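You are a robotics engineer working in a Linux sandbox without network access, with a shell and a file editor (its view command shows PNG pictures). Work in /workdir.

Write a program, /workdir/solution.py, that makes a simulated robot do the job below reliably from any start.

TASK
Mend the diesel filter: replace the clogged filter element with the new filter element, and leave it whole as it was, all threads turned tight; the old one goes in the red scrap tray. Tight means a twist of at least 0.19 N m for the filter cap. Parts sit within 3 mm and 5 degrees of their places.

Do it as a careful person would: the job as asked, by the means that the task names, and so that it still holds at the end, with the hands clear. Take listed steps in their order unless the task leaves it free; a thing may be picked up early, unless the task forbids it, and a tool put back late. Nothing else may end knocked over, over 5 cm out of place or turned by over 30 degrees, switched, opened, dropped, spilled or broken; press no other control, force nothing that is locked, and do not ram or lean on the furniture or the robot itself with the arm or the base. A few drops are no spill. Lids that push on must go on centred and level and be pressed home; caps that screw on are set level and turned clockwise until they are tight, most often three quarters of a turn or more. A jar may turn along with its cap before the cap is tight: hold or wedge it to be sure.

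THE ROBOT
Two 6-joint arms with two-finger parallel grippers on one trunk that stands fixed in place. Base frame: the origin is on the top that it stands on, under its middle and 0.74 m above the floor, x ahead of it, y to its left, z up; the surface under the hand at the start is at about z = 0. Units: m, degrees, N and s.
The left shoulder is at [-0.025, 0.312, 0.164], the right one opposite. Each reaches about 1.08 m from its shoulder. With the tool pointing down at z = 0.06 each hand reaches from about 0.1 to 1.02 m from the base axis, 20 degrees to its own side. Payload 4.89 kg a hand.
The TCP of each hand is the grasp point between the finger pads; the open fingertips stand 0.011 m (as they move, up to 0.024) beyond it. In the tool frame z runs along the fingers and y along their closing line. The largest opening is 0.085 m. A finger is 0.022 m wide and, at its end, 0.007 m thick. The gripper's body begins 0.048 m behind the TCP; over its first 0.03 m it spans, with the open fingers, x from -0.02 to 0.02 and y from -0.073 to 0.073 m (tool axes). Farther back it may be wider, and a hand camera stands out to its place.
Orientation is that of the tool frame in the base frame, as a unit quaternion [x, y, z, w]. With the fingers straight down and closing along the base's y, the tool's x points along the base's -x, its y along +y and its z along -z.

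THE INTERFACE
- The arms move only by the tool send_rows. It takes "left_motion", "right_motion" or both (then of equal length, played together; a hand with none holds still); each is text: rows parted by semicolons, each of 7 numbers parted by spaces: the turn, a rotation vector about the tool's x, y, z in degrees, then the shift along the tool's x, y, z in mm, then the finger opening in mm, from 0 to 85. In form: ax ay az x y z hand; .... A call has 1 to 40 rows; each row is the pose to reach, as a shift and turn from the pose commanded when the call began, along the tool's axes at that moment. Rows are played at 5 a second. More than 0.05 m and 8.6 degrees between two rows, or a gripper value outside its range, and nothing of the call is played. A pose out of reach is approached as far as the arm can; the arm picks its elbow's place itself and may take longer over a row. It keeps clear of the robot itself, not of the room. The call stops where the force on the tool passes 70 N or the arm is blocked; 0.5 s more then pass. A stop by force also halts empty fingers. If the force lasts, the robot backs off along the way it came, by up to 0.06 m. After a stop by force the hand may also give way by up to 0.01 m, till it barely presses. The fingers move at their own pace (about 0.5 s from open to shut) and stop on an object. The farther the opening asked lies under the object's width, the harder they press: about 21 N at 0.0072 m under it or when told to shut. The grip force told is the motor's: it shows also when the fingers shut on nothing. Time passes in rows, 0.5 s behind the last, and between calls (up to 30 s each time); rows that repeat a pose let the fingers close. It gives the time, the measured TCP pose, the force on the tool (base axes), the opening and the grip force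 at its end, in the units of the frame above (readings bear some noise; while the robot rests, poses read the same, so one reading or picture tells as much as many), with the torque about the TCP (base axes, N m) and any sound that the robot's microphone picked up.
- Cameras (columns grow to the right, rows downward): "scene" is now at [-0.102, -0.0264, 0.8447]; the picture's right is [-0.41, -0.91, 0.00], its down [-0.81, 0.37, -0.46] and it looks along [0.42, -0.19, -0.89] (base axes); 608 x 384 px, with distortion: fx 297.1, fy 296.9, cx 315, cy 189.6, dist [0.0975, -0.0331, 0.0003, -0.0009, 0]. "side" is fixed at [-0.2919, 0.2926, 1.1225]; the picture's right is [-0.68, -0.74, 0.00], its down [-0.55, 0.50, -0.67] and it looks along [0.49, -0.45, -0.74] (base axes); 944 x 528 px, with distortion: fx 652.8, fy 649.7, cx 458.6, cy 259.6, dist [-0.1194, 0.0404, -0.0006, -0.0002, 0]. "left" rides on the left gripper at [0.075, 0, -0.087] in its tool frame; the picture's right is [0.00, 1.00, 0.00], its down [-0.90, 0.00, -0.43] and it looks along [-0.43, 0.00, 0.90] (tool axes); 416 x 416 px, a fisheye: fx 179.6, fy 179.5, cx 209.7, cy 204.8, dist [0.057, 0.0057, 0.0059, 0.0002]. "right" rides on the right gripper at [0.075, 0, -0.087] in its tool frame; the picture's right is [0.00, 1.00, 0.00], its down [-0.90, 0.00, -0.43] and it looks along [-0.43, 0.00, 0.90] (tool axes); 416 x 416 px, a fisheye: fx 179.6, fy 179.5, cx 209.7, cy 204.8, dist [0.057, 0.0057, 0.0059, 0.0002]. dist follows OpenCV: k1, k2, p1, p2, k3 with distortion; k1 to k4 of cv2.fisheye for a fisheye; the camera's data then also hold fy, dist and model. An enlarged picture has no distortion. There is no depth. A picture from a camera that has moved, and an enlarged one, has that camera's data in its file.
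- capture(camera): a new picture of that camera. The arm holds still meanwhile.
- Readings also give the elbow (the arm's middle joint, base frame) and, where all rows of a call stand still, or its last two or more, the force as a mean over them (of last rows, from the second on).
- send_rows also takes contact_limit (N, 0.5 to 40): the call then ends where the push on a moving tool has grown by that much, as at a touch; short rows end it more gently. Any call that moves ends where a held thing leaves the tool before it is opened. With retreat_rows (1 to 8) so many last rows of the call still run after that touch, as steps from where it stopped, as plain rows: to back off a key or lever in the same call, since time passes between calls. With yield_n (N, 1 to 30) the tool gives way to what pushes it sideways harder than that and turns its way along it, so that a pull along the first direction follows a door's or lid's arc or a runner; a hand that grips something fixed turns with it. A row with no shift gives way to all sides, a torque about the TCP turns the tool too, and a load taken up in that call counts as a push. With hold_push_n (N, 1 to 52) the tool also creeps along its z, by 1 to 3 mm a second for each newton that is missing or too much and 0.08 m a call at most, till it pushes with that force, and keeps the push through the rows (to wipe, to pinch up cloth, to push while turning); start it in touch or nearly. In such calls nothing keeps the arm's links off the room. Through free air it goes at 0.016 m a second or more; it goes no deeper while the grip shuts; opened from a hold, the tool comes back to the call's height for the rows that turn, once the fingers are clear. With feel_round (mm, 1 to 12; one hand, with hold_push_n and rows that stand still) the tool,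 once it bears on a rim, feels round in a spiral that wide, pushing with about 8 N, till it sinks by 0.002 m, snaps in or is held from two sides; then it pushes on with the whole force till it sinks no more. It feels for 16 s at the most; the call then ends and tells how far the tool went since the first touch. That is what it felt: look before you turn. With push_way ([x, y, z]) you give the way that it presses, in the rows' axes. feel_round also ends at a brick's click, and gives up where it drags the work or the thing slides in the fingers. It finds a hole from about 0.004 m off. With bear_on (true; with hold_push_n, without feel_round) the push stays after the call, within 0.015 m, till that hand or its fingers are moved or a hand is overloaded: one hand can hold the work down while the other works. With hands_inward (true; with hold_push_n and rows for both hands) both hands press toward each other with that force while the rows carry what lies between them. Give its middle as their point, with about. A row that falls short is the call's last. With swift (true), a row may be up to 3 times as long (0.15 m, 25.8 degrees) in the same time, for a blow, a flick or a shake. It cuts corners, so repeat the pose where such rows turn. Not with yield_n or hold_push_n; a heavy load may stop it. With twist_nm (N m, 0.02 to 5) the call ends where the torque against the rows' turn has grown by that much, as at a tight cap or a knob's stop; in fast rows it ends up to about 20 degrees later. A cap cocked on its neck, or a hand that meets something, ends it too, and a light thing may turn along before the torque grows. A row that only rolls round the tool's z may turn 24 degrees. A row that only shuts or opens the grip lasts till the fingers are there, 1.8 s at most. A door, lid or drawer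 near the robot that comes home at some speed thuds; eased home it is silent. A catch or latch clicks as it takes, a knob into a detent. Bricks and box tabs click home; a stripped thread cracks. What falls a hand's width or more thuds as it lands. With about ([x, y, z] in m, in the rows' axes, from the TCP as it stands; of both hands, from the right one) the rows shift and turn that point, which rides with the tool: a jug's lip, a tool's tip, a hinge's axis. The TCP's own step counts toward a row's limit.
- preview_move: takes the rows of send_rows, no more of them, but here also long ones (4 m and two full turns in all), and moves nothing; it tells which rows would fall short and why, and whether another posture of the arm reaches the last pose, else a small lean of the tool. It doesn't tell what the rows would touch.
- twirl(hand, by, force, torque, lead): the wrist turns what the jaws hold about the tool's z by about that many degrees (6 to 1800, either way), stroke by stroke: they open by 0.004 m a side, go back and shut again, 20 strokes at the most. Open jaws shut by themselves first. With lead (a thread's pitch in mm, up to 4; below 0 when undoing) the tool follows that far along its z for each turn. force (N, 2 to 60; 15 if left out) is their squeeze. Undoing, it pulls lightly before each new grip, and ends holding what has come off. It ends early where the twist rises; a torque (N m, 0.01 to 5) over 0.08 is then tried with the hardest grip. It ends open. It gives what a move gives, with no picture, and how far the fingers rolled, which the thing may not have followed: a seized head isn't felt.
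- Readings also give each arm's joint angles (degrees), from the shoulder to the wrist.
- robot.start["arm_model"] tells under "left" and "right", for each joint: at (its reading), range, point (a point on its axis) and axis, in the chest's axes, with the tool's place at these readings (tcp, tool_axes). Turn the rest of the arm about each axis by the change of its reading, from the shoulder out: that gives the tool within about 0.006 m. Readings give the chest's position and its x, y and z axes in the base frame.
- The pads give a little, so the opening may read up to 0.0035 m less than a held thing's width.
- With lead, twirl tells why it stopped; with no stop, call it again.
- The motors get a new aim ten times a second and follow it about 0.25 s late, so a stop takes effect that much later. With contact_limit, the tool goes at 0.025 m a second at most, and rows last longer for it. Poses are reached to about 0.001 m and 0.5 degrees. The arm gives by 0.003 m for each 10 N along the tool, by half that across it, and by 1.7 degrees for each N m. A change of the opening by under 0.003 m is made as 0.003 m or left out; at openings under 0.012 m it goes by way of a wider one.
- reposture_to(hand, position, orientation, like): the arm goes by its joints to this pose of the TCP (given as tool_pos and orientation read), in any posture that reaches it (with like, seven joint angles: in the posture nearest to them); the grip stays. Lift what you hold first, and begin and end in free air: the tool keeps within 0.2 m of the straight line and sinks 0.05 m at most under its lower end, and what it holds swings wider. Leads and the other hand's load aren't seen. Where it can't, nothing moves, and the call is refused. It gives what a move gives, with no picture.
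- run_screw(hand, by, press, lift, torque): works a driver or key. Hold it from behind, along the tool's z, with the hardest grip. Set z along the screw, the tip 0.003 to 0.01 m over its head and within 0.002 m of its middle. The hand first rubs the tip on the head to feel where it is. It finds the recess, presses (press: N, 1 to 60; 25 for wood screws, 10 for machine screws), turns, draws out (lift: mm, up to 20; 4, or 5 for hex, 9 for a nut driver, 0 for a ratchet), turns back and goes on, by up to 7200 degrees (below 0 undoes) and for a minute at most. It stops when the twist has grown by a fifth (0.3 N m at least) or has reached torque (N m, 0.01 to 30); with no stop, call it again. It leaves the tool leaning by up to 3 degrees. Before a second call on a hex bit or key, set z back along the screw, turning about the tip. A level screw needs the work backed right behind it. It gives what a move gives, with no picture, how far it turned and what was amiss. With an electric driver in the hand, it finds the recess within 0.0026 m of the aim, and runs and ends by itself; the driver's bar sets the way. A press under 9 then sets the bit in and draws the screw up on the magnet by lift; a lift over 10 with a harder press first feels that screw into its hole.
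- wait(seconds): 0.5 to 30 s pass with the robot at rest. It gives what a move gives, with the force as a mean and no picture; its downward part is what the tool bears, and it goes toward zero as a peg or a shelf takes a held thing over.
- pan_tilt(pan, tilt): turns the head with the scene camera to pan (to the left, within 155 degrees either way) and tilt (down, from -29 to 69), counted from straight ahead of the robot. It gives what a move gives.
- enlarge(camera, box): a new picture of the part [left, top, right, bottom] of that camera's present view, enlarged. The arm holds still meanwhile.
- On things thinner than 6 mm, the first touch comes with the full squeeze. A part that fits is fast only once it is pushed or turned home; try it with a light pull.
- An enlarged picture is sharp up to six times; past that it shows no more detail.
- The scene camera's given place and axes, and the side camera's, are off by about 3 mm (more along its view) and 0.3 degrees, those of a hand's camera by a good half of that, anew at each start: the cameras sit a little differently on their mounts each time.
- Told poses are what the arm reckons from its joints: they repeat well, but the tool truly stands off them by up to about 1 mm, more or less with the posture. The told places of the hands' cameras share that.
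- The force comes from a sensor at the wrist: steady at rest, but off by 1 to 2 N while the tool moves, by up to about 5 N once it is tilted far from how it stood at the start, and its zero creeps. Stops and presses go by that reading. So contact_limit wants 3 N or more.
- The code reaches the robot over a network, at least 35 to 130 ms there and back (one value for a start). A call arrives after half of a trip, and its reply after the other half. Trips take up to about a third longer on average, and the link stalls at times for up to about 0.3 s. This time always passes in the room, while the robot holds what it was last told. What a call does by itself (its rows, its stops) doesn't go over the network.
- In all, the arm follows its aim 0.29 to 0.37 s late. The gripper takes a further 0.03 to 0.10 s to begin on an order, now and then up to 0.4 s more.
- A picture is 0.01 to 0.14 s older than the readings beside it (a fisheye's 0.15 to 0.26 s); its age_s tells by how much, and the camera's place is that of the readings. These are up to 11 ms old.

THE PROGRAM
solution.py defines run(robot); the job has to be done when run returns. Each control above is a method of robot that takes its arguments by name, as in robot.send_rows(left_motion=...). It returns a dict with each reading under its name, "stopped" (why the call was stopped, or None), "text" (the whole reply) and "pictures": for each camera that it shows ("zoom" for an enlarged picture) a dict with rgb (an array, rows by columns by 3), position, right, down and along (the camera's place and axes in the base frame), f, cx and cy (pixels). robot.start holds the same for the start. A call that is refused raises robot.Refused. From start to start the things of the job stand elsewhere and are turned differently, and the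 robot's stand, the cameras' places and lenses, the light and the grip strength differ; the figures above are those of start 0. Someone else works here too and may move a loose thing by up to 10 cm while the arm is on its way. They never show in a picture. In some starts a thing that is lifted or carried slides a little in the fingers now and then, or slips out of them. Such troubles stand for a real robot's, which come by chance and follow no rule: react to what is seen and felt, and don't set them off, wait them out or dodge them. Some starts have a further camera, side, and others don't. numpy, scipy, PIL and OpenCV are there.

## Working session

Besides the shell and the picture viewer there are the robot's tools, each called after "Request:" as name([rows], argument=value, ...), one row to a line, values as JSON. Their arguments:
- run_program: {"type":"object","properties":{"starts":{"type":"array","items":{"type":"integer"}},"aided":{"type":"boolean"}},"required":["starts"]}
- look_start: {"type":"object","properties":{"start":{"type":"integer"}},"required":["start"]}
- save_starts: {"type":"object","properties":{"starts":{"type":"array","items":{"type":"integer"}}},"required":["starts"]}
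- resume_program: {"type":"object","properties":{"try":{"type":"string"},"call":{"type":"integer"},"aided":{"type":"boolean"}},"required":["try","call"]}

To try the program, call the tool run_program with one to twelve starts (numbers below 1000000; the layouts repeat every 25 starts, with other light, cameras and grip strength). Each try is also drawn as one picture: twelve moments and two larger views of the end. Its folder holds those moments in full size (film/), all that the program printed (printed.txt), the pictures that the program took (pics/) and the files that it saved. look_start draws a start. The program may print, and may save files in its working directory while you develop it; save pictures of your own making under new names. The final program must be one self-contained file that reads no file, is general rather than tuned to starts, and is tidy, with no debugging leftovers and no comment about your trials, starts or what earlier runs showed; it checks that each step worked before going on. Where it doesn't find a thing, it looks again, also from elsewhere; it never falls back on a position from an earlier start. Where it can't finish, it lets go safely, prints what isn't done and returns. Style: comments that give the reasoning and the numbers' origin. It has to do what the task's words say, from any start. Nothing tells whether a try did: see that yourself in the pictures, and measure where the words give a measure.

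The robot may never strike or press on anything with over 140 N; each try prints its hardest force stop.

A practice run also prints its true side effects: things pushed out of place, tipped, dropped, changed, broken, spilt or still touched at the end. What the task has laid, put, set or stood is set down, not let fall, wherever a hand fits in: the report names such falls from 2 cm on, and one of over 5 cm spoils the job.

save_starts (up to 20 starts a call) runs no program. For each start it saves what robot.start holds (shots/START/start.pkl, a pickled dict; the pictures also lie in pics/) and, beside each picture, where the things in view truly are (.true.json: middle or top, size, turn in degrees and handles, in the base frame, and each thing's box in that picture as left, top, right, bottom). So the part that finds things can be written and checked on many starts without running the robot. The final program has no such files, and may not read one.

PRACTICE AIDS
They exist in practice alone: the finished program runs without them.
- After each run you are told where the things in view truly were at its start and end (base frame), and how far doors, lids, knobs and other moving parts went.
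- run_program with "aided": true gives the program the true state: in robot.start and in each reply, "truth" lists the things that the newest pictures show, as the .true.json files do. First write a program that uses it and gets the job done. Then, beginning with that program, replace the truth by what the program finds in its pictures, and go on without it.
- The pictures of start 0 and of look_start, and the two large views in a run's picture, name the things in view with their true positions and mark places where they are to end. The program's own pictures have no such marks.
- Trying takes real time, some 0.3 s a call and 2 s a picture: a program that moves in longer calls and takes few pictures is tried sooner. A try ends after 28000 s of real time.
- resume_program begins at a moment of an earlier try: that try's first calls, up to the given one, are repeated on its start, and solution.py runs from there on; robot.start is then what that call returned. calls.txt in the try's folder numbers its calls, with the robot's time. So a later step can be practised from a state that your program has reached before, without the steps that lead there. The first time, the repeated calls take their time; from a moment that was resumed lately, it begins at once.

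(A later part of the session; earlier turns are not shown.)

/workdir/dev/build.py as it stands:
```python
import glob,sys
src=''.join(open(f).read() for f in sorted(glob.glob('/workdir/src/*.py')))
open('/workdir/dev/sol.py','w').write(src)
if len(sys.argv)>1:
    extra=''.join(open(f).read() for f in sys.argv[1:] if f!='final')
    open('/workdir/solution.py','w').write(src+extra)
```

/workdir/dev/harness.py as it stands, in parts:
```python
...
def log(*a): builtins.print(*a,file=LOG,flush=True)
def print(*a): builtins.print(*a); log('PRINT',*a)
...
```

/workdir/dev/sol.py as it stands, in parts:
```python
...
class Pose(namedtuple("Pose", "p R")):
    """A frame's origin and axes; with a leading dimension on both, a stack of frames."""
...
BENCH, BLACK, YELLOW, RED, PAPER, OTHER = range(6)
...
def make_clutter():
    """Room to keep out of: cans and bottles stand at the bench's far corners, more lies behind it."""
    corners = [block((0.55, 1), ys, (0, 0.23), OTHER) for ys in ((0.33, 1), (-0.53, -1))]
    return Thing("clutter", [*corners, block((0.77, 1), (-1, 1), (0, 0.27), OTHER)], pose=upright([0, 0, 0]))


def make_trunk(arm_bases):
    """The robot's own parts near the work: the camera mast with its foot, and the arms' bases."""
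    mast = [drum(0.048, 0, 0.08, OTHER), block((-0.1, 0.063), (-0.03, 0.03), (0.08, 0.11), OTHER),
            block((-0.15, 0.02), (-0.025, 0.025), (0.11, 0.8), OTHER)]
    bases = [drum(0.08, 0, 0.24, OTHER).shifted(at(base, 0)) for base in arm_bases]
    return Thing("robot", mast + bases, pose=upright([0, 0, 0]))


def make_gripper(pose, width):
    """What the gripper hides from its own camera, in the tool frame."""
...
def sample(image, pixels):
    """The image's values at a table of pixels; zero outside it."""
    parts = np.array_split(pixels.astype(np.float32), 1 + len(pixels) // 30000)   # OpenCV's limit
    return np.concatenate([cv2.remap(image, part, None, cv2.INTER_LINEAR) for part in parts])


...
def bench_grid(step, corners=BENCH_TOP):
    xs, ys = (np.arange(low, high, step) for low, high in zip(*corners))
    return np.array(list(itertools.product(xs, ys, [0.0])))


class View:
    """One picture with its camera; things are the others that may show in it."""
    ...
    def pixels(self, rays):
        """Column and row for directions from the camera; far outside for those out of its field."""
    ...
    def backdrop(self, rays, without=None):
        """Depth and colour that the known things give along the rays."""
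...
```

Request:
run_program(starts=[0,2,3,4,6,7,8,10,11,12,17,18], aided=true)

```text
start 0: the program ran to its end; ended at 296 s after 159 calls; force stops 0; side effects: none; picture: runs/028_start0/film.png
truly, at the start (base frame, m): new filter element middle [0.268, -0.026, 0.043], turned 129.0 degrees; filter cap middle [0.21, -0.18, 0.111], turned -90.0 degrees; red scrap tray top [0.311, -0.354, 0.004], turned -108.0 degrees; sealed diesel additive bottle middle [0.6, -0.68, 0.11], turned -70.0 degrees; leaflet middle [0.534, -0.264, 0.133], turned -83.0 degrees; silicone can middle [0.78, -0.55, 0.108], turned 69.0 degrees; scrap tray middle [0.311, -0.354, 0.013], turned -108.0 degrees
truly, at the end (base frame, m): new filter element middle [0.211, -0.179, 0.073], turned 118.0 degrees; filter cap middle [0.21, -0.18, 0.111], turned 18.0 degrees; clogged filter element middle [0.311, -0.358, 0.047], turned -89.0 degrees; red scrap tray top [0.311, -0.354, 0.004], turned -108.0 degrees
INJECTED in fit_new_element/fit/put/travel
Trying again: the new element is not in the fingers.
The cap is home, tightened with 0.59 N m.
The filter is mended.

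start 2: the program ran to its end; ended at 335 s after 190 calls; force stops 0; side effects: none; picture: runs/028_start2/film.png
truly, at the start (base frame, m): new filter element middle [0.227, -0.024, 0.043], turned -21.0 degrees; filter cap middle [0.31, -0.18, 0.111], turned -90.0 degrees; red scrap tray top [0.301, -0.402, 0.004], turned -58.0 degrees; leaflet middle [0.588, -0.252, 0.133], turned -71.0 degrees; scrap tray middle [0.301, -0.402, 0.013], turned -58.0 degrees; sealed diesel additive bottle middle [0.7, -0.68, 0.11], turned -70.0 degrees
truly, at the end (base frame, m): new filter element middle [0.31, -0.181, 0.073], turned -16.0 degrees; filter cap middle [0.31, -0.18, 0.111], turned 33.0 degrees; clogged filter element middle [0.3, -0.406, 0.047], turned -105.0 degrees; red scrap tray top [0.301, -0.402, 0.004], turned -58.0 degrees
Trying again: the clogged element is not in the fingers.
INJECTED in scrap_old_element/carry_over/travel
Trying again: the clogged element is not in the fingers.
Trying again: the new element is not in the fingers.
The cap is home, tightened with 0.56 N m.
The filter is mended.

start 3: the program ran to its end; ended at 300 s after 156 calls; force stops 0; side effects: df old was dropped, not set down; picture: runs/028_start3/film.png
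truly, at the start (base frame, m): new filter element middle [0.248, -0.046, 0.043], turned -21.0 degrees; filter cap middle [0.31, -0.18, 0.111], turned -90.0 degrees; red scrap tray top [0.392, -0.386, 0.004], turned -111.0 degrees; leaflet middle [0.604, -0.23, 0.133], turned -88.0 degrees; sealed diesel additive bottle middle [0.7, -0.68, 0.11], turned -70.0 degrees; scrap tray middle [0.392, -0.386, 0.013], turned -111.0 degrees
truly, at the end (base frame, m): new filter element middle [0.31, -0.181, 0.073], turned -24.0 degrees; filter cap middle [0.31, -0.18, 0.111], turned 28.0 degrees; clogged filter element middle [0.404, -0.373, 0.029], turned -111.0 degrees; red scrap tray top [0.392, -0.386, 0.004], turned -111.0 degrees
INJECTED in scrap_old_element/carry_over/travel
Trying again: the clogged element is not in the fingers.
The cap is home, tightened with 0.58 N m.
The filter is mended.

start 4: the program ran to its end; ended at 350 s after 180 calls; force stops 0; side effects: none; picture: runs/028_start4/film.png
truly, at the start (base frame, m): new filter element middle [0.237, 0.093, 0.043], turned -14.0 degrees; filter cap middle [0.31, -0.18, 0.111], turned -90.0 degrees; red scrap tray top [0.336, -0.394, 0.004], turned -56.0 degrees; scrap tray middle [0.336, -0.394, 0.013], turned -56.0 degrees; leaflet middle [0.556, -0.277, 0.133], turned -86.0 degrees; sealed diesel additive bottle middle [0.7, -0.68, 0.11], turned -70.0 degrees
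truly, at the end (base frame, m): new filter element middle [0.309, -0.18, 0.073], turned -149.0 degrees; filter cap middle [0.31, -0.18, 0.111], turned 28.0 degrees; clogged filter element middle [0.335, -0.396, 0.047], turned -98.0 degrees; red scrap tray top [0.336, -0.394, 0.004], turned -56.0 degrees
INJECTED in fit_new_element/fit/put/travel
Trying again: the new element is not in the fingers.
The cap is home, tightened with 0.60 N m.
The filter is mended.

start 6: the program ran to its end; ended at 332 s after 162 calls; force stops 0; side effects: df old was dropped, not set down; picture: runs/028_start6/film.png
truly, at the start (base frame, m): new filter element middle [0.159, -0.069, 0.043], turned -126.0 degrees; filter cap middle [0.26, -0.13, 0.111], turned -90.0 degrees; red scrap tray top [0.331, -0.33, 0.004], turned -78.0 degrees; sealed diesel additive bottle middle [0.65, -0.63, 0.11], turned -70.0 degrees; leaflet middle [0.565, -0.252, 0.133], turned -80.0 degrees; scrap tray middle [0.331, -0.33, 0.013], turned -78.0 degrees
truly, at the end (base frame, m): new filter element middle [0.26, -0.131, 0.073], turned -130.0 degrees; filter cap middle [0.26, -0.13, 0.111], turned 28.0 degrees; clogged filter element middle [0.357, -0.35, 0.029], turned -151.0 degrees; red scrap tray top [0.331, -0.331, 0.004], turned -78.0 degrees
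INJECTED in scrap_old_element/carry_over/travel
Trying again: the clogged element is not in the fingers.
The cap is home, tightened with 0.59 N m.
The filter is mended.

start 7: the program ran to its end; ended at 361 s after 191 calls; force stops 0; side effects: none; picture: runs/028_start7/film.png
truly, at the start (base frame, m): new filter element middle [0.222, -0.002, 0.043], turned 50.0 degrees; filter cap middle [0.21, -0.18, 0.111], turned -90.0 degrees; red scrap tray top [0.305, -0.368, 0.004], turned -69.0 degrees; scrap tray middle [0.305, -0.368, 0.013], turned -69.0 degrees; leaflet middle [0.529, -0.262, 0.133], turned -84.0 degrees; leaflet middle [0.841, -0.03, 0.133], turned 90.0 degrees; sealed diesel additive bottle middle [0.6, -0.68, 0.11], turned -70.0 degrees
truly, at the end (base frame, m): new filter element middle [0.209, -0.18, 0.073], turned 33.0 degrees; filter cap middle [0.21, -0.18, 0.111], turned 30.0 degrees; clogged filter element middle [0.306, -0.372, 0.047], turned -90.0 degrees; red scrap tray top [0.305, -0.368, 0.004], turned -69.0 degrees
INJECTED in fit_new_element/fit/put/carry_over/travel
Trying again: the new element is not in the fingers.
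The cap is home, tightened with 0.51 N m.
The filter is mended.

start 8: the program ran to its end; ended at 326 s after 173 calls; force stops 0; side effects: none; picture: runs/028_start8/film.png
truly, at the start (base frame, m): new filter element middle [0.237, -0.046, 0.043], turned 90.0 degrees; filter cap middle [0.31, -0.18, 0.111], turned -90.0 degrees; red scrap tray top [0.359, -0.363, 0.004], turned -103.0 degrees; leaflet middle [0.605, -0.224, 0.133], turned -83.0 degrees; sealed diesel additive bottle middle [0.7, -0.68, 0.11], turned -70.0 degrees; scrap tray middle [0.359, -0.363, 0.013], turned -103.0 degrees; silicone can middle [0.88, -0.55, 0.108], turned 69.0 degrees
truly, at the end (base frame, m): new filter element middle [0.31, -0.18, 0.073], turned 93.0 degrees; filter cap middle [0.31, -0.18, 0.111], turned 28.0 degrees; clogged filter element middle [0.36, -0.365, 0.047], turned -95.0 degrees; red scrap tray top [0.359, -0.363, 0.004], turned -103.0 degrees
INJECTED in fit_new_element/fit/put/carry_over/travel
Trying again: the new element is not in the fingers.
The cap is home, tightened with 0.57 N m.
The filter is mended.

start 10: the program ran to its end; ended at 394 s after 200 calls; force stops 0; side effects: none; picture: runs/028_start10/film.png
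truly, at the start (base frame, m): new filter element middle [0.381, 0.193, 0.043], turned 125.0 degrees; filter cap middle [0.31, -0.08, 0.111], turned -90.0 degrees; red scrap tray top [0.347, -0.271, 0.004], turned -124.0 degrees; leaflet middle [0.624, -0.068, 0.133], turned -97.0 degrees; scrap tray middle [0.347, -0.271, 0.013], turned -124.0 degrees; brake cleaner can middle [0.69, 0.47, 0.108], turned -112.0 degrees
truly, at the end (base frame, m): new filter element middle [0.31, -0.08, 0.073], turned 121.0 degrees; filter cap middle [0.31, -0.08, 0.111], turned 27.0 degrees; clogged filter element middle [0.349, -0.269, 0.047], turned 8.0 degrees; red scrap tray top [0.347, -0.271, 0.004], turned -124.0 degrees; leaflet middle [0.624, -0.068, 0.133], turned -97.0 degrees
INJECTED in scrap_old_element/carry_over/travel
Trying again: the clogged element is not in the fingers.
Trying again: the arm did not arrive (it fell short).
The cap is home, tightened with 0.58 N m.
The filter is mended.

start 11: the program ran to its end; ended at 473 s after 235 calls; force stops 0; side effects: none; picture: runs/028_start11/film.png
truly, at the start (base frame, m): new filter element middle [0.421, -0.157, 0.043], turned -161.0 degrees; filter cap middle [0.31, -0.18, 0.111], turned -90.0 degrees; red scrap tray top [0.314, -0.381, 0.004], turned -73.0 degrees; scrap tray middle [0.314, -0.381, 0.013], turned -73.0 degrees; leaflet middle [0.602, -0.243, 0.133], turned -98.0 degrees; sealed diesel additive bottle middle [0.7, -0.68, 0.11], turned -70.0 degrees
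truly, at the end (base frame, m): 
INJECTED in fit_new_element/fit/put/carry_over/travel
Trying again: the new element is not in the fingers.
Trying again: there was no room for the fingers beside the new element.
Trying again: there was no room for the fingers beside the new element.
Trying again: there was no room for the fingers beside the new element.
The cap is home, tightened with 0.53 N m.
The filter is mended.

start 12: the program ran to its end; ended at 320 s after 165 calls; force stops 0; side effects: df old was dropped, not set down; picture: runs/028_start12/film.png
truly, at the start (base frame, m): new filter element middle [0.193, -0.1, 0.043], turned 65.0 degrees; filter cap middle [0.31, -0.08, 0.111], turned -90.0 degrees; red scrap tray top [0.187, -0.244, 0.004], turned -93.0 degrees; sealed diesel additive bottle middle [0.7, -0.58, 0.11], turned -70.0 degrees; leaflet middle [0.635, -0.13, 0.133], turned -89.0 degrees; scrap tray middle [0.187, -0.244, 0.013], turned -93.0 degrees; silicone can middle [0.88, -0.45, 0.108], turned 69.0 degrees
truly, at the end (base frame, m): new filter element middle [0.309, -0.08, 0.073], turned 66.0 degrees; filter cap middle [0.31, -0.08, 0.111], turned 29.0 degrees; clogged filter element middle [0.17, -0.214, 0.037], turned -150.0 degrees; red scrap tray top [0.187, -0.244, 0.004], turned -93.0 degrees; leaflet middle [0.635, -0.13, 0.133], turned -89.0 degrees
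INJECTED in scrap_old_element/carry_over/travel
Trying again: the clogged element is not in the fingers.
The cap is home, tightened with 0.48 N m.
The filter is mended.

start 17: the program ran to its end; ended at 336 s after 177 calls; force stops 0; side effects: none; picture: runs/028_start17/film.png
truly, at the start (base frame, m): new filter element middle [0.255, -0.087, 0.043], turned -43.0 degrees; filter cap middle [0.31, -0.18, 0.111], turned -90.0 degrees; red scrap tray top [0.278, -0.403, 0.004], turned -126.0 degrees; leaflet middle [0.599, -0.313, 0.133], turned -72.0 degrees; scrap tray middle [0.278, -0.403, 0.013], turned -126.0 degrees; sealed diesel additive bottle middle [0.7, -0.68, 0.11], turned -70.0 degrees
truly, at the end (base frame, m): 
INJECTED in fit_new_element/fit/put/carry_over/travel
Trying again: the new element is not in the fingers.
The cap is home, tightened with 0.48 N m.
The filter is mended.

start 18: the program ran to its end; ended at 304 s after 158 calls; force stops 0; side effects: df old was dropped, not set down; picture: runs/028_start18/film.png
truly, at the start (base frame, m): new filter element middle [0.072, -0.184, 0.043], turned 148.0 degrees; filter cap middle [0.21, -0.18, 0.111], turned -90.0 degrees; red scrap tray top [0.232, -0.375, 0.004], turned -113.0 degrees; sealed diesel additive bottle middle [0.6, -0.68, 0.11], turned -70.0 degrees; silicone can middle [0.78, -0.55, 0.108], turned 69.0 degrees; leaflet middle [0.537, -0.264, 0.133], turned -87.0 degrees; leaflet middle [0.841, -0.03, 0.133], turned 90.0 degrees; brake cleaner can middle [0.59, 0.37, 0.108], turned -112.0 degrees
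truly, at the end (base frame, m): new filter element middle [0.21, -0.181, 0.073], turned 152.0 degrees; filter cap middle [0.21, -0.18, 0.111], turned 30.0 degrees; clogged filter element middle [0.239, -0.364, 0.029], turned 158.0 degrees; red scrap tray top [0.232, -0.375, 0.004], turned -113.0 degrees
INJECTED in scrap_old_element/carry_over/travel
Trying again: the clogged element is not in the fingers.
The cap is home, tightened with 0.62 N m.
The filter is mended.
```

```bash
cd /workdir && grep -n -A75 "INJECTED" runs/028_start11/log.txt | grep -v "SEARCH" | cut -c1-240 | head -90; grep -B6 -A3 "fell short" runs/028_start10/log.txt | cut -c1-240
```

```text
88:PRINT INJECTED in fit_new_element/fit/put/carry_over/travel
89-78 fit_new_element/fit/put/carry_over/travel/go t 176.5 [0.3376, -0.1738, 0.225] yaw 64 lean -0.1 j7 117.5 F [0.5, -0.6, -0.3] M 0.0 w 0.0353  
90-PRINT Trying again: the new element is not in the fingers.
91-79 let_go/release/grip t 178.3 [0.3376, -0.1738, 0.2249] yaw 64 lean -0.1 j7 117.5 F [0.3, -0.7, -0.1] M 0.0 w 0.0851  
92-80 let_go/rise/go t 179.3 [0.3375, -0.1737, 0.2239] yaw 64 lean -0.1 j7 117.5 F [0.8, -0.5, 0.2] M 0.02 w 0.0851  
93-81 fit_new_element/locate/hover/travel/go t 180.7 [0.3104, -0.1797, 0.1654] yaw 65 lean 0.0 j7 120.3 F [1.1, 0.2, 0.2] M 0.0 w 0.0851  
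94-      EDGE fit_new_element/locate/measure | new element 0.00 [ 0.31   -0.1797  0.0725] tilt 0.0 err [ -25.  -128.7   47.5] true tilt 90 0.5s
95-83 fit_new_element/locate/hover/travel/go t 184.2 [0.3101, -0.18, 0.1651] yaw 4 lean -0.0 j7 59.8 F [0.7, -0.4, 0.0] M 0.0 w 0.0851  
96-      EDGE fit_new_element/locate/measure | new element 0.41 [ 0.3025 -0.175   0.0692] tilt 0.0 err [ -32.5 -124.    44.2] true tilt 90 0.4s
99-86 fit_new_element/locate/hover/travel/go t 188.0 [0.3333, -0.0518, 0.1344] yaw 4 lean -0.0 j7 50.0 F [0.9, -0.8, 0.7] M 0.02 w 0.0851  
102-      EDGE fit_new_element/locate/measure | new element 0.41 [ 0.3206 -0.046   0.0425] tilt 0.0 err [-14.4   5.   17.5] true tilt 90 0.4s
103-      EDGE fit_new_element/locate/measure | new element 0.77 [ 0.3346 -0.0512  0.025 ] tilt 90.0 err [-0.4 -0.2  0. ] true tilt 90 0.2s
104-      EDGE fit_new_element/locate/measure | new element 0.77 [ 0.3346 -0.0513  0.025 ] tilt 90.0 err [-0.4 -0.3  0. ] true tilt 90 0.2s
105-      EDGE fit_new_element/locate/measure | new element 0.77 [ 0.3346 -0.0513  0.025 ] tilt 90.0 err [-0.4 -0.3  0. ] true tilt 90 0.2s
106-      EDGE fit_new_element/locate/measure | new element 0.69 [ 0.3326 -0.0533  0.025 ] tilt 90.0 err [-2.4 -2.3  0. ] true tilt 90 0.3s
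107-      EDGE fit_new_element/locate/measure | new element 0.47 [ 0.3457 -0.0615  0.025 ] tilt 90.0 err [ 10.7 -10.5   0. ] true tilt 90 0.4s
108-      EDGE fit_new_element/locate/measure | new element 0.00 [ 0.3329 -0.0507  0.025 ] tilt 90.0 err [-2.1  0.3  0. ] true tilt 90 0.6s
109-      EDGE fit_new_element/locate/measure | new element 0.82 [ 0.3411 -0.0498  0.0103] tilt 88.9 err [  6.1   1.2 -14.7] true tilt 90 0.7s
110-89 fit_new_element/locate/hover/travel/go t 194.1 [0.341, -0.0494, 0.1354] yaw 5 lean -0.0 j7 50.4 F [0.2, -0.1, -0.2] M 0.01 w 0.0851  
113-      EDGE fit_new_element/locate/measure | new element 0.43 [ 0.3246 -0.0643  0.0425] tilt 0.0 err [-10.4 -13.3  17.5] true tilt 90 0.3s
114-      EDGE fit_new_element/locate/measure | new element 0.77 [ 0.3348 -0.051   0.025 ] tilt 90.0 err [-0.2  0.   0. ] true tilt 90 0.2s
115-      EDGE fit_new_element/locate/measure | new element 0.76 [ 0.3348 -0.0509  0.025 ] tilt 90.0 err [-0.2  0.1  0. ] true tilt 90 0.2s
116-      EDGE fit_new_element/locate/measure | new element 0.77 [ 0.3349 -0.051   0.025 ] tilt 90.0 err [-0.1  0.   0. ] true tilt 90 0.3s
117-      EDGE fit_new_element/locate/measure | new element 0.60 [ 0.3392 -0.0563  0.025 ] tilt 90.0 err [ 4.2 -5.3  0. ] true tilt 90 0.3s
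118-      EDGE fit_new_element/locate/measure | new element 0.42 [ 0.3411 -0.0619  0.025 ] tilt 90.0 err [  6.1 -10.9   0. ] true tilt 90 0.4s
119-      EDGE fit_new_element/locate/measure | new element 0.57 [ 0.356  -0.0534  0.025 ] tilt 90.0 err [21.  -2.4  0. ] true tilt 90 0.6s
120-      EDGE fit_new_element/locate/measure | new element 0.82 [ 0.3405 -0.0492  0.0101] tilt 88.5 err [  5.5   1.8 -14.9] true tilt 90 0.9s
121-92 fit_new_element/fit/reach_for/draw_clear/hover/travel/go t 202.6 [0.3208, -0.0497, 0.0854] yaw 90 lean 0.1 j7 136.6 F [0.4, -0.1, 0.7] M 0.01 w 0.0851  
122-93 fit_new_element/fit/reach_for/draw_clear/feel/go t 205.2 [0.3205, -0.0494, 0.0559] yaw 90 lean 0.0 j7 136.6 F [1.7, 0.6, 2.2] M -0.01 w 0.0851 stopped in row 10 (left hand): the force on the tool changed by as much as was asked; the 
123-94 fit_new_element/fit/reach_for/draw_clear/feel/go t 208.2 [0.2809, -0.0501, 0.0566] yaw 90 lean 0.1 j7 140.0 F [2.1, -0.3, 3.8] M 0.0 w 0.0851  
124-PRINT Trying again: there was no room for the fingers beside the new element.
125-95 let_go/release/grip t 209.6 [0.2809, -0.0501, 0.0566] yaw 90 lean 0.1 j7 139.9 F [1.7, -0.2, 3.7] M 0.0 w 0.0851  
126-96 let_go/rise/go t 212.5 [0.2809, -0.0495, 0.1998] yaw 90 lean 0.1 j7 139.9 F [0.5, -0.3, -0.5] M 0.02 w 0.0851  
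127-97 fit_new_element/locate/hover/travel/go t 214.2 [0.3406, -0.0492, 0.1341] yaw 95 lean -0.1 j7 140.0 F [-0.1, -0.5, 0.2] M 0.02 w 0.0851  
130-99 fit_new_element/locate/hover/travel/go t 217.5 [0.3016, -0.0531, 0.1352] yaw 92 lean 0.2 j7 139.9 F [1.4, 0.3, 0.3] M 0.02 w 0.0851  
133-      EDGE fit_new_element/locate/measure | new element 0.40 [ 0.3057 -0.0633  0.0425] tilt 0.0 err [  6.7 -11.3  17.5] true tilt 90 0.4s
134-      EDGE fit_new_element/locate/measure | new element 0.70 [ 0.2976 -0.054   0.025 ] tilt 90.0 err [-1.4 -2.   0. ] true tilt 90 0.3s
135-      EDGE fit_new_element/locate/measure | new element 0.71 [ 0.301  -0.0494  0.025 ] tilt 90.0 err [2.  2.6 0. ] true tilt 90 0.3s
136-      EDGE fit_new_element/locate/measure | new element 0.72 [ 0.3011 -0.0494  0.025 ] tilt 90.0 err [2.1 2.6 0. ] true tilt 90 0.3s
137-      EDGE fit_new_element/locate/measure | new element 0.59 [ 0.3069 -0.0584  0.025 ] tilt 90.0 err [ 7.9 -6.4  0. ] true tilt 90 0.3s
138-      EDGE fit_new_element/locate/measure | new element 0.51 [ 0.313  -0.0612  0.025 ] tilt 90.0 err [14.  -9.2  0. ] true tilt 90 0.3s
139-      EDGE fit_new_element/locate/measure | new element 0.36 [ 0.2992 -0.0505  0.025 ] tilt 90.0 err [0.2 1.5 0. ] true tilt 90 0.3s
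140-      EDGE fit_new_element/locate/measure | new element 0.81 [ 0.2997 -0.0454  0.0113] tilt 88.6 err [  0.7   6.6 -13.7] true tilt 90 1.2s
141-102 fit_new_element/locate/hover/travel/go t 224.2 [0.2996, -0.0458, 0.1353] yaw 92 lean 0.1 j7 139.8 F [0.8, -0.7, 0.3] M 0.02 w 0.0851  
144-      EDGE fit_new_element/locate/measure | new element 0.39 [ 0.3044 -0.0564  0.0425] tilt 0.0 err [ 5.4 -4.4 17.5] true tilt 90 0.4s
145-      EDGE fit_new_element/locate/measure | new element 0.74 [ 0.2988 -0.0521  0.025 ] tilt 90.0 err [-0.2 -0.1  0. ] true tilt 90 0.3s
146-      EDGE fit_new_element/locate/measure | new element 0.70 [ 0.3011 -0.0493  0.025 ] tilt 90.0 err [2.1 2.7 0. ] true tilt 90 0.3s
147-      EDGE fit_new_element/locate/measure | new element 0.75 [ 0.2989 -0.0515  0.025 ] tilt 90.0 err [-0.1  0.5  0. ] true tilt 90 0.3s
148-      EDGE fit_new_element/locate/measure | new element 0.70 [ 0.2976 -0.0534  0.025 ] tilt 90.0 err [-1.4 -1.4  0. ] true tilt 90 0.3s
149-      EDGE fit_new_element/locate/measure | new element 0.53 [ 0.3213 -0.0603  0.025 ] tilt 90.0 err [22.3 -8.3  0. ] true tilt 90 0.3s
150-      EDGE fit_new_element/locate/measure | new element 0.35 [ 0.2992 -0.0498  0.025 ] tilt 90.0 err [0.2 2.2 0. ] true tilt 90 0.3s
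151-      EDGE fit_new_element/locate/measure | new element 0.82 [ 0.2999 -0.0446  0.0094] tilt 86.0 err [  0.9   7.4 -15.6] true tilt 90 1.0s
152-105 fit_new_element/fit/reach_for/draw_clear/hover/travel/go t 230.8 [0.2804, -0.0393, 0.0841] yaw 75 lean 0.2 j7 124.2 F [0.4, -0.3, 0.4] M 0.01 w 0.0851  
153-106 fit_new_element/fit/reach_for/draw_clear/feel/go t 233.4 [0.2807, -0.0394, 0.0563] yaw 75 lean 0.1 j7 124.4 F [1.0, 0.1, 2.1] M 0.02 w 0.0851 stopped in row 10 (left hand): the force on the tool changed by as much as was asked; the 
154-107 fit_new_element/fit/reach_for/draw_clear/feel/go t 235.9 [0.2548, -0.0323, 0.0585] yaw 75 lean 0.1 j7 126.1 F [-0.2, -1.1, 3.8] M -0.03 w 0.0851 stopped in row 9 (left hand): the force on the tool changed by as much as was asked; th
155-PRINT Trying again: there was no room for the fingers beside the new element.
156-108 let_go/release/grip t 237.3 [0.2551, -0.0324, 0.0583] yaw 75 lean -0.0 j7 126.1 F [1.0, -0.4, 5.4] M 0.01 w 0.0851  
157-109 let_go/rise/go t 240.3 [0.2566, -0.0322, 0.1977] yaw 75 lean -0.1 j7 125.7 F [1.0, 0.4, 0.0] M 0.0 w 0.0851  
158-110 fit_new_element/locate/hover/travel/go t 241.9 [0.3002, -0.0449, 0.135] yaw 72 lean -0.1 j7 119.9 F [-0.4, 0.4, 0.6] M 0.02 w 0.0851  
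161-112 fit_new_element/locate/hover/travel/go t 244.9 [0.2783, -0.0485, 0.1348] yaw 70 lean 0.0 j7 120.2 F [1.2, -0.7, -0.6] M 0.02 w 0.0851  
      EDGE scrap_old_element/lift/check_hold/measure | clogged element 0.76 [ 0.2415 -0.2413  0.1607] tilt 89.6 err [ 0.5  0.7 -0.3] true tilt 90 1.1s
      EDGE scrap_old_element/lift/check_hold/measure | clogged element 0.76 [ 0.2416 -0.2414  0.1607] tilt 89.6 err [ 0.6  0.6 -0.3] true tilt 90 1.0s
75 scrap_old_element/carry_over/travel/go t 174.2 [0.2971, -0.2534, 0.1602] yaw -106 lean 16.7 j7 -41.1 F [-0.2, 0.1, -0.5] M -0.02 w 0.0496  
76 scrap_old_element/carry_over/travel/go t 177.3 [0.3548, -0.2658, 0.1479] yaw -176 lean 59.8 j7 -115.5 F [0.1, -1.8, -0.5] M 0.05 w 0.0496  
      SEARCH scrap_old_element/find_tray/find | scrap tray 0.54 [ 0.4022 -0.2924  0.0125] tilt 0.0 err [ 55.2 -21.4  -0.5] true tilt 0 1.1s
78 scrap_old_element/put/carry_over/travel/go t 180.6 [0.3921, -0.2903, 0.1148] yaw -136 lean 59.3 j7 -49.7 F [-0.2, -1.3, -0.9] M -0.05 w 0.0496  
PRINT Trying again: the arm did not arrive (it fell short).
79 let_go/set_aside/put/carry_over/travel/go t 183.6 [0.4472, 0.0462, 0.1637] yaw -98 lean 59.7 j7 -31.9 F [-0.6, -0.7, -1.4] M -0.2 w 0.0496  
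      EDGE let_go/set_aside/put/check_hold/measure | clogged element 0.86 [0.4503 0.0597 0.1576] tilt 0.3 err [ 1.3  0.7 -0.4] true tilt 1 0.6s
81 let_go/set_aside/put/travel/go t 185.3 [0.4485, 0.0466, 0.1494] yaw -98 lean 59.5 j7 -32.1 F [-1.3, 0.0, -0.8] M -0.26 w 0.0496  
```

View /workdir/runs/028_start11/film.png

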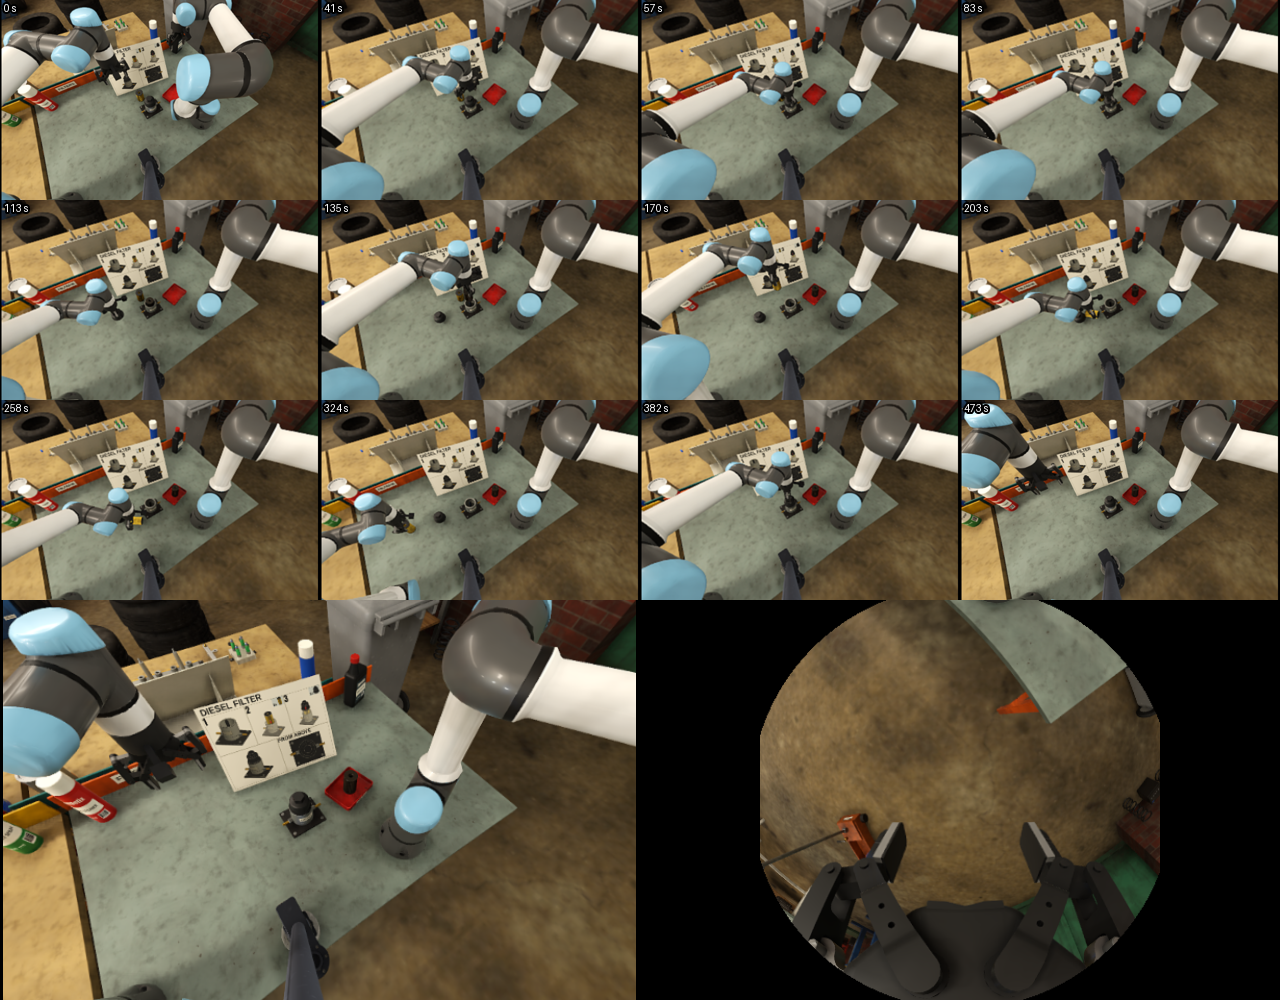

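```bash
cd /workdir && cat > dev/st.py <<'EOF'
import glob,re,sys,numpy as np,collections
rows=collections.defaultdict(list)
for f in sorted(glob.glob('runs/0*/log.txt')):
    if int(f[5:8])<int(sys.argv[1]): continue
    for l in open(f):
        m=re.match(r'\s+SEARCH (\S+) \| (.*?) (\d\.\d\d) \[([^\]]*)\] tilt (\S+) (?:err \[([^\]]*)\])?',l)
        if m and m.group(2) in ('scrap tray','leaflet','filter housing'):
            e=np.hypot(*[float(x) for x in m.group(6).split()][:2]) if m.group(6) else -1
            rows[(m.group(2),m.group(1))].append((float(m.group(3)),round(e,1),f[5:-8]))
for k,v in rows.items():
    print(k,len(v),'lowest',sorted(v)[:5],'\n    worst',sorted(v,key=lambda r:-r[1])[:5])
EOF
python3 dev/st.py 22
```

```text
('scrap tray', 'find_everything/survey/find/best_of/<genexpr>') 30 lowest [(0.74, np.float64(1.4), '023_start9'), (0.74, np.float64(2.7), '023_start12'), (0.76, np.float64(3.0), '022_start14'), (0.76, np.float64(3.9), '024_start14'), (0.77, np.float64(1.9), '023_start8')] 
    worst [(0.8, np.float64(9.3), '022_start13'), (0.8, np.float64(6.2), '024_start36'), (0.79, np.float64(5.1), '023_start3'), (0.79, np.float64(5.1), '024_start3'), (0.87, np.float64(4.7), '023_start7')]
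('leaflet', 'find_everything/survey/find/best_of/<genexpr>') 30 lowest [(0.5, -1, '024_start36'), (0.57, -1, '023_start2'), (0.57, -1, '024_start11'), (0.57, -1, '024_start2'), (0.58, -1, '022_start27')] 
    worst [(0.8, -1, '022_start1'), (0.7, -1, '022_start13'), (0.62, -1, '022_start14'), (0.58, -1, '022_start27'), (0.72, -1, '022_start30')]
('filter housing', 'find_everything/survey/find/best_of/<genexpr>') 30 lowest [(0.8, -1, '023_start11'), (0.81, -1, '024_start11'), (0.83, -1, '022_start14'), (0.83, -1, '023_start12'), (0.83, -1, '023_start6')] 
    worst [(0.88, -1, '022_start1'), (0.84, -1, '022_start13'), (0.83, -1, '022_start14'), (0.92, -1, '022_start27'), (0.91, -1, '022_start30')]
('scrap tray', 'scrap_old_element/find_tray/find/best_of/<genexpr>') 38 lowest [(0.0, np.float64(147.3), '023_start9'), (0.62, np.float64(4.7), '023_start9'), (0.73, np.float64(6.6), '022_start14'), (0.73, np.float64(6.9), '022_start30'), (0.74, np.float64(1.3), '023_start12')] 
    worst [(0.0, np.float64(147.3), '023_start9'), (0.76, np.float64(7.0), '023_start12'), (0.73, np.float64(6.9), '022_start30'), (0.76, np.float64(6.9), '023_start5'), (0.73, np.float64(6.6), '022_start14')]
('scrap tray', 'screw_on_cap/fit/set_aside/survey/find/best_of/<genexpr>') 1 lowest [(0.82, np.float64(2.5), '023_start0')] 
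    worst [(0.82, np.float64(2.5), '023_start0')]
('scrap tray', 'let_go/set_aside/survey/find/best_of/<genexpr>') 1 lowest [(0.8, np.float64(3.9), '023_start0')] 
    worst [(0.8, np.float64(3.9), '023_start0')]
('scrap tray', 'scrap_old_element/find_tray/survey/find/best_of/<genexpr>') 1 lowest [(0.77, np.float64(1.8), '023_start9')] 
    worst [(0.77, np.float64(1.8), '023_start9')]
('scrap tray', 'find_everything/survey/find') 40 lowest [(0.72, np.float64(2.1), '027_start39'), (0.72, np.float64(6.1), '025_start18'), (0.72, np.float64(6.1), '028_start18'), (0.73, np.float64(2.7), '027_start37'), (0.74, np.float64(1.3), '025_start9')] 
    worst [(0.72, np.float64(6.1), '025_start18'), (0.72, np.float64(6.1), '028_start18'), (0.8, np.float64(5.2), '027_start36'), (0.78, np.float64(4.9), '027_start33'), (0.8, np.float64(4.8), '025_start16')]
('leaflet', 'find_everything/survey/find') 40 lowest [(0.36, -1, '027_start41'), (0.56, -1, '027_start36'), (0.57, -1, '025_start16'), (0.57, -1, '026_start16'), (0.57, -1, '027_start16')] 
    worst [(0.73, -1, '025_start0'), (0.75, -1, '025_start15'), (0.57, -1, '025_start16'), (0.77, -1, '025_start17'), (0.75, -1, '025_start18')]
('filter housing', 'find_everything/survey/find') 40 lowest [(0.71, -1, '027_start41'), (0.79, -1, '025_start16'), (0.79, -1, '027_start16'), (0.81, -1, '026_start16'), (0.82, -1, '025_start31')] 
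    worst [(0.9, -1, '025_start0'), (0.91, -1, '025_start15'), (0.79, -1, '025_start16'), (0.87, -1, '025_start17'), (0.86, -1, '025_start18')]
('scrap tray', 'scrap_old_element/find_tray/find') 83 lowest [(0.0, np.float64(143.8), '025_start9'), (0.0, np.float64(143.8), '027_start34'), (0.0, np.float64(143.8), '027_start9'), (0.0, np.float64(155.3), '026_start9'), (0.09, np.float64(75.8), '028_start10')] 
    worst [(0.0, np.float64(155.3), '026_start9'), (0.0, np.float64(143.8), '025_start9'), (0.0, np.float64(143.8), '027_start34'), (0.0, np.float64(143.8), '027_start9'), (0.09, np.float64(75.8), '028_start10')]
('scrap tray', 'scrap_old_element/find_tray/survey/find') 5 lowest [(0.76, np.float64(1.3), '027_start9'), (0.76, np.float64(1.4), '025_start9'), (0.76, np.float64(3.0), '026_start9'), (0.77, np.float64(3.4), '027_start34'), (0.84, np.float64(0.9), '028_start10')] 
    worst [(0.77, np.float64(3.4), '027_start34'), (0.76, np.float64(3.0), '026_start9'), (0.76, np.float64(1.4), '025_start9'), (0.76, np.float64(1.3), '027_start9'), (0.84, np.float64(0.9), '028_start10')]
```

```bash
cd /workdir && cat dev/ps.py; grep "SEARCH\|EDGE" runs/027_start41/log.txt | head -24 | cut -c1-200; python3 dev/ps.py "027_start41:find_everything/survey"; ls dev; ls shots | wc -l; ls shots | tr '\n' ' '
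```

```text
import sys,pickle,cv2,numpy as np
# usage: ps.py run:pattern ...   shows pictures whose tag contains the pattern
ims=[]
for a in sys.argv[1:]:
    run,pat=a.split(':')
    for r in pickle.load(open(f'/workdir/runs/{run}/pics.pkl','rb')):
        if (pat in r['tag']) or str(r['n']) in pat.split(','):
            im=(255*(r['pic']['rgb'][...,::-1]/255.)**0.7).astype(np.uint8); im=cv2.resize(im,(400,400),interpolation=cv2.INTER_AREA)
            cv2.putText(im,f"{run[4:]} {r['n']} "+r['tag'][-34:],(3,14),0,0.42,(0,255,255),1); ims.append(im)
cols=min(4,len(ims))
while len(ims)%cols: ims.append(ims[0]*0)
cv2.imwrite('/workdir/view/a.png',np.vstack([np.hstack(ims[i:i+cols]) for i in range(0,len(ims),cols)]))
      SEARCH find_everything/survey/find | scrap tray 0.81 [ 0.2839 -0.4359  0.0125] tilt 0.0 err [-2.1  0.1 -0.5] true tilt 0 2.9s
      SEARCH find_everything/survey/find | leaflet 0.36 [ 0.5031 -0.289   0.1302] tilt 28.0  2.0s
      SEARCH find_everything/survey/find | filter housing 0.71 [ 0.3108 -0.1835  0.072 ] tilt 0.0  3.1s
      SEARCH find_everything/survey/find | new element 0.62 [ 0.2058 -0.1516  0.0425] tilt 0.0 err [ 0.8 -3.6 -0.5] true tilt 0 1.2s
      SEARCH find_everything/survey/find | new element 0.29 [0.5671 0.467  0.025 ] tilt 90.0 err [362.1 615.  -18. ] true tilt 0 5.3s
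      EDGE find_everything/measure | filter cap 0.78 [ 0.3122 -0.1813  0.1084] tilt 0.0 err [ 2.2 -1.3 -2.6] true tilt 0 0.8s
      EDGE find_everything/measure | filter cap 0.77 [ 0.3076 -0.178   0.1075] tilt 0.0 err [-2.4  2.  -3.5] true tilt 0 0.8s
      EDGE take_off_cap/locate/measure | filter cap 0.78 [ 0.3097 -0.1796  0.1099] tilt 0.0 err [-0.3  0.4 -1.1] true tilt 0 0.8s
      EDGE take_off_cap/locate/measure | filter cap 0.80 [ 0.3104 -0.1796  0.1189] tilt 0.0 err [0.4 0.4 0.9] true tilt 0 0.7s
      EDGE take_off_cap/lift/check_hold/measure | filter cap 0.74 [ 0.3099 -0.1799  0.1805] tilt 0.1 err [-0.1  0.1  0.5] true tilt 0 1.7s
      EDGE take_off_cap/lift/check_hold/measure | filter cap 0.74 [ 0.31   -0.18    0.1805] tilt 0.4 err [ 0.  -0.   0.5] true tilt 0 1.7s
      EDGE take_off_cap/set_aside/put/check_hold/measure | filter cap 0.78 [0.36   0.0292 0.1475] tilt 0.2 err [-0.   0.2 -0.5] true tilt 0 1.6s
      SEARCH take_off_cap/locate/find | filter cap 0.95 [0.3614 0.0276 0.0335] tilt 0.0 err [ 1.4 -2.4 -0.5] true tilt 0 0.4s
      SEARCH take_off_cap/locate/find | filter cap 0.84 [0.359  0.0308 0.0327] tilt 102.0 err [-1.   0.8 -1.3] true tilt 0 0.8s
      SEARCH take_off_cap/locate/find | filter cap 0.85 [0.3606 0.0211 0.0336] tilt 125.0 err [ 0.6 -8.9 -0.4] true tilt 0 0.9s
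      SEARCH take_off_cap/locate/find | filter cap 0.73 [0.3598 0.0195 0.0335] tilt 180.0 err [ -0.2 -10.5  -0.5] true tilt 0 0.4s
      EDGE take_off_cap/locate/measure | filter cap 0.81 [0.3602 0.0301 0.0335] tilt 0.0 err [ 0.2  0.1 -0.5] true tilt 0 0.5s
      EDGE scrap_old_element/locate/measure | clogged element 0.86 [ 0.3102 -0.1797  0.0731] tilt 0.0 err [0.2 0.3 0.1] true tilt 0 0.5s
      EDGE scrap_old_element/locate/measure | clogged element 0.86 [ 0.3101 -0.1787  0.0729] tilt 0.0 err [ 0.1  0.3 -0.1] true tilt 0 0.5s
      EDGE scrap_old_element/lift/check_hold/measure | clogged element 0.89 [ 0.3097 -0.1784  0.1847] tilt 0.5 err [-0.3  0.6 -0.3] true tilt 1 0.9s
      SEARCH scrap_old_element/find_tray/find | scrap tray 0.79 [ 0.2854 -0.4388  0.0125] tilt 0.0 err [-0.6 -2.8 -0.5] true tilt 0 1.3s
      EDGE scrap_old_element/put/check_hold/measure | clogged element 0.76 [ 0.2958 -0.4343  0.1005] tilt 0.6 err [-0.2  0.7  0.5] true tilt 1 0.9s
      EDGE scrap_old_element/put/check_hold/measure | clogged element 0.76 [ 0.2958 -0.4343  0.1005] tilt 0.6 err [-0.2  0.7  0.5] true tilt 1 0.8s
      SEARCH scrap_old_element/locate/find | clogged element 0.86 [ 0.2967 -0.432   0.0465] tilt 0.0 err [ 1.7  2.  -0.5] true tilt 0 0.4s
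build.py
data.py
drops.py
e1.py
e2.py
e3.py
e4.py
e5.py
e6.py
ed.py
f1.py
f2.py
f3.py
f3a.txt
f3b.txt
harness.py
lib0.py
mont.py
o6.pkl
p.py
ps.py
r1.py
r2.py
r3.py
r4.py
r5.py
r6.py
rel.py
rep.py
sheet.py
sol.py
src_v1
src_v2
src_v3
st.py
t1.py
t2.py
tile.py
tri.py
v1.py
v2.py
v3.py
v4.py
world.py
x1.py
x2.py
x3.py
x4.py
z14.pkl
z17.pkl
20
0 1 10 11 12 13 14 15 16 17 18 19 2 3 4 5 6 7 8 9 
```

View /workdir/view/a.png

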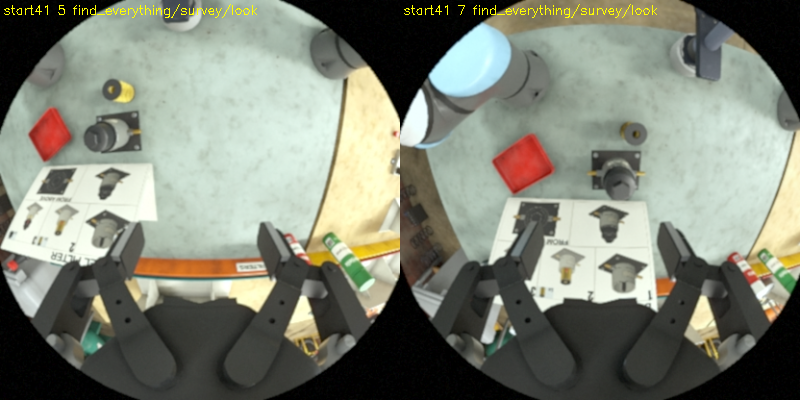

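```bash
cd /workdir && export OMP_NUM_THREADS=1 && python3 dev/build.py && cat > dev/g1.py <<'EOF'
import sys,pickle,glob,numpy as np,cv2
sys.path.insert(0,'dev')
from sol import *
def load(run,tag='find_everything/survey/look'):
    out=[]
    things=[make_clutter(),make_trunk([np.array([0.06,0.42,0.16]),np.array([0.06,-0.42,0.16])])]
    for r in pickle.load(open(f'runs/{run}/pics.pkl','rb')):
        if tag in r['tag']:
            pose=Pose(np.array(r['pos']),Rotation.from_quat(r['quat']).as_matrix())
            v=View(r['pic'],0,[*things,make_gripper(pose,r['width'])]); v.truth=r['truth']; out.append(v)
    return out
if __name__=='__main__':
    rows=[]
    for run in sys.argv[1:]:
      for v in load(run):
        c=v.colours
        logs=np.log(cv2.GaussianBlur(v.rgb,(0,0),0.7)+8)
        rays = bench_grid(0.02)[None] - v.origin
        seen = sample(logs, v.pixels(rays))
        logs = logs - np.median(seen[seen.any(-1) & (v.backdrop(rays)[1] == BENCH)], 0)
        g=lambda a: np.dstack([np.clip(a,0,1)*255]*3)
        rows.append(np.hstack([v.rgb[...,::-1],g(c[...,BENCH]),g(c[...,PAPER]),g(c[...,BLACK]),g((logs[...,0]-logs[...,1])*5+0.25)]))
    cv2.imwrite('view/a.png',cv2.resize(np.vstack(rows).astype(np.uint8),None,fx=0.8,fy=0.8,interpolation=cv2.INTER_AREA))
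EOF
python3 dev/g1.py 027_start41
```

```text
(no output)
```

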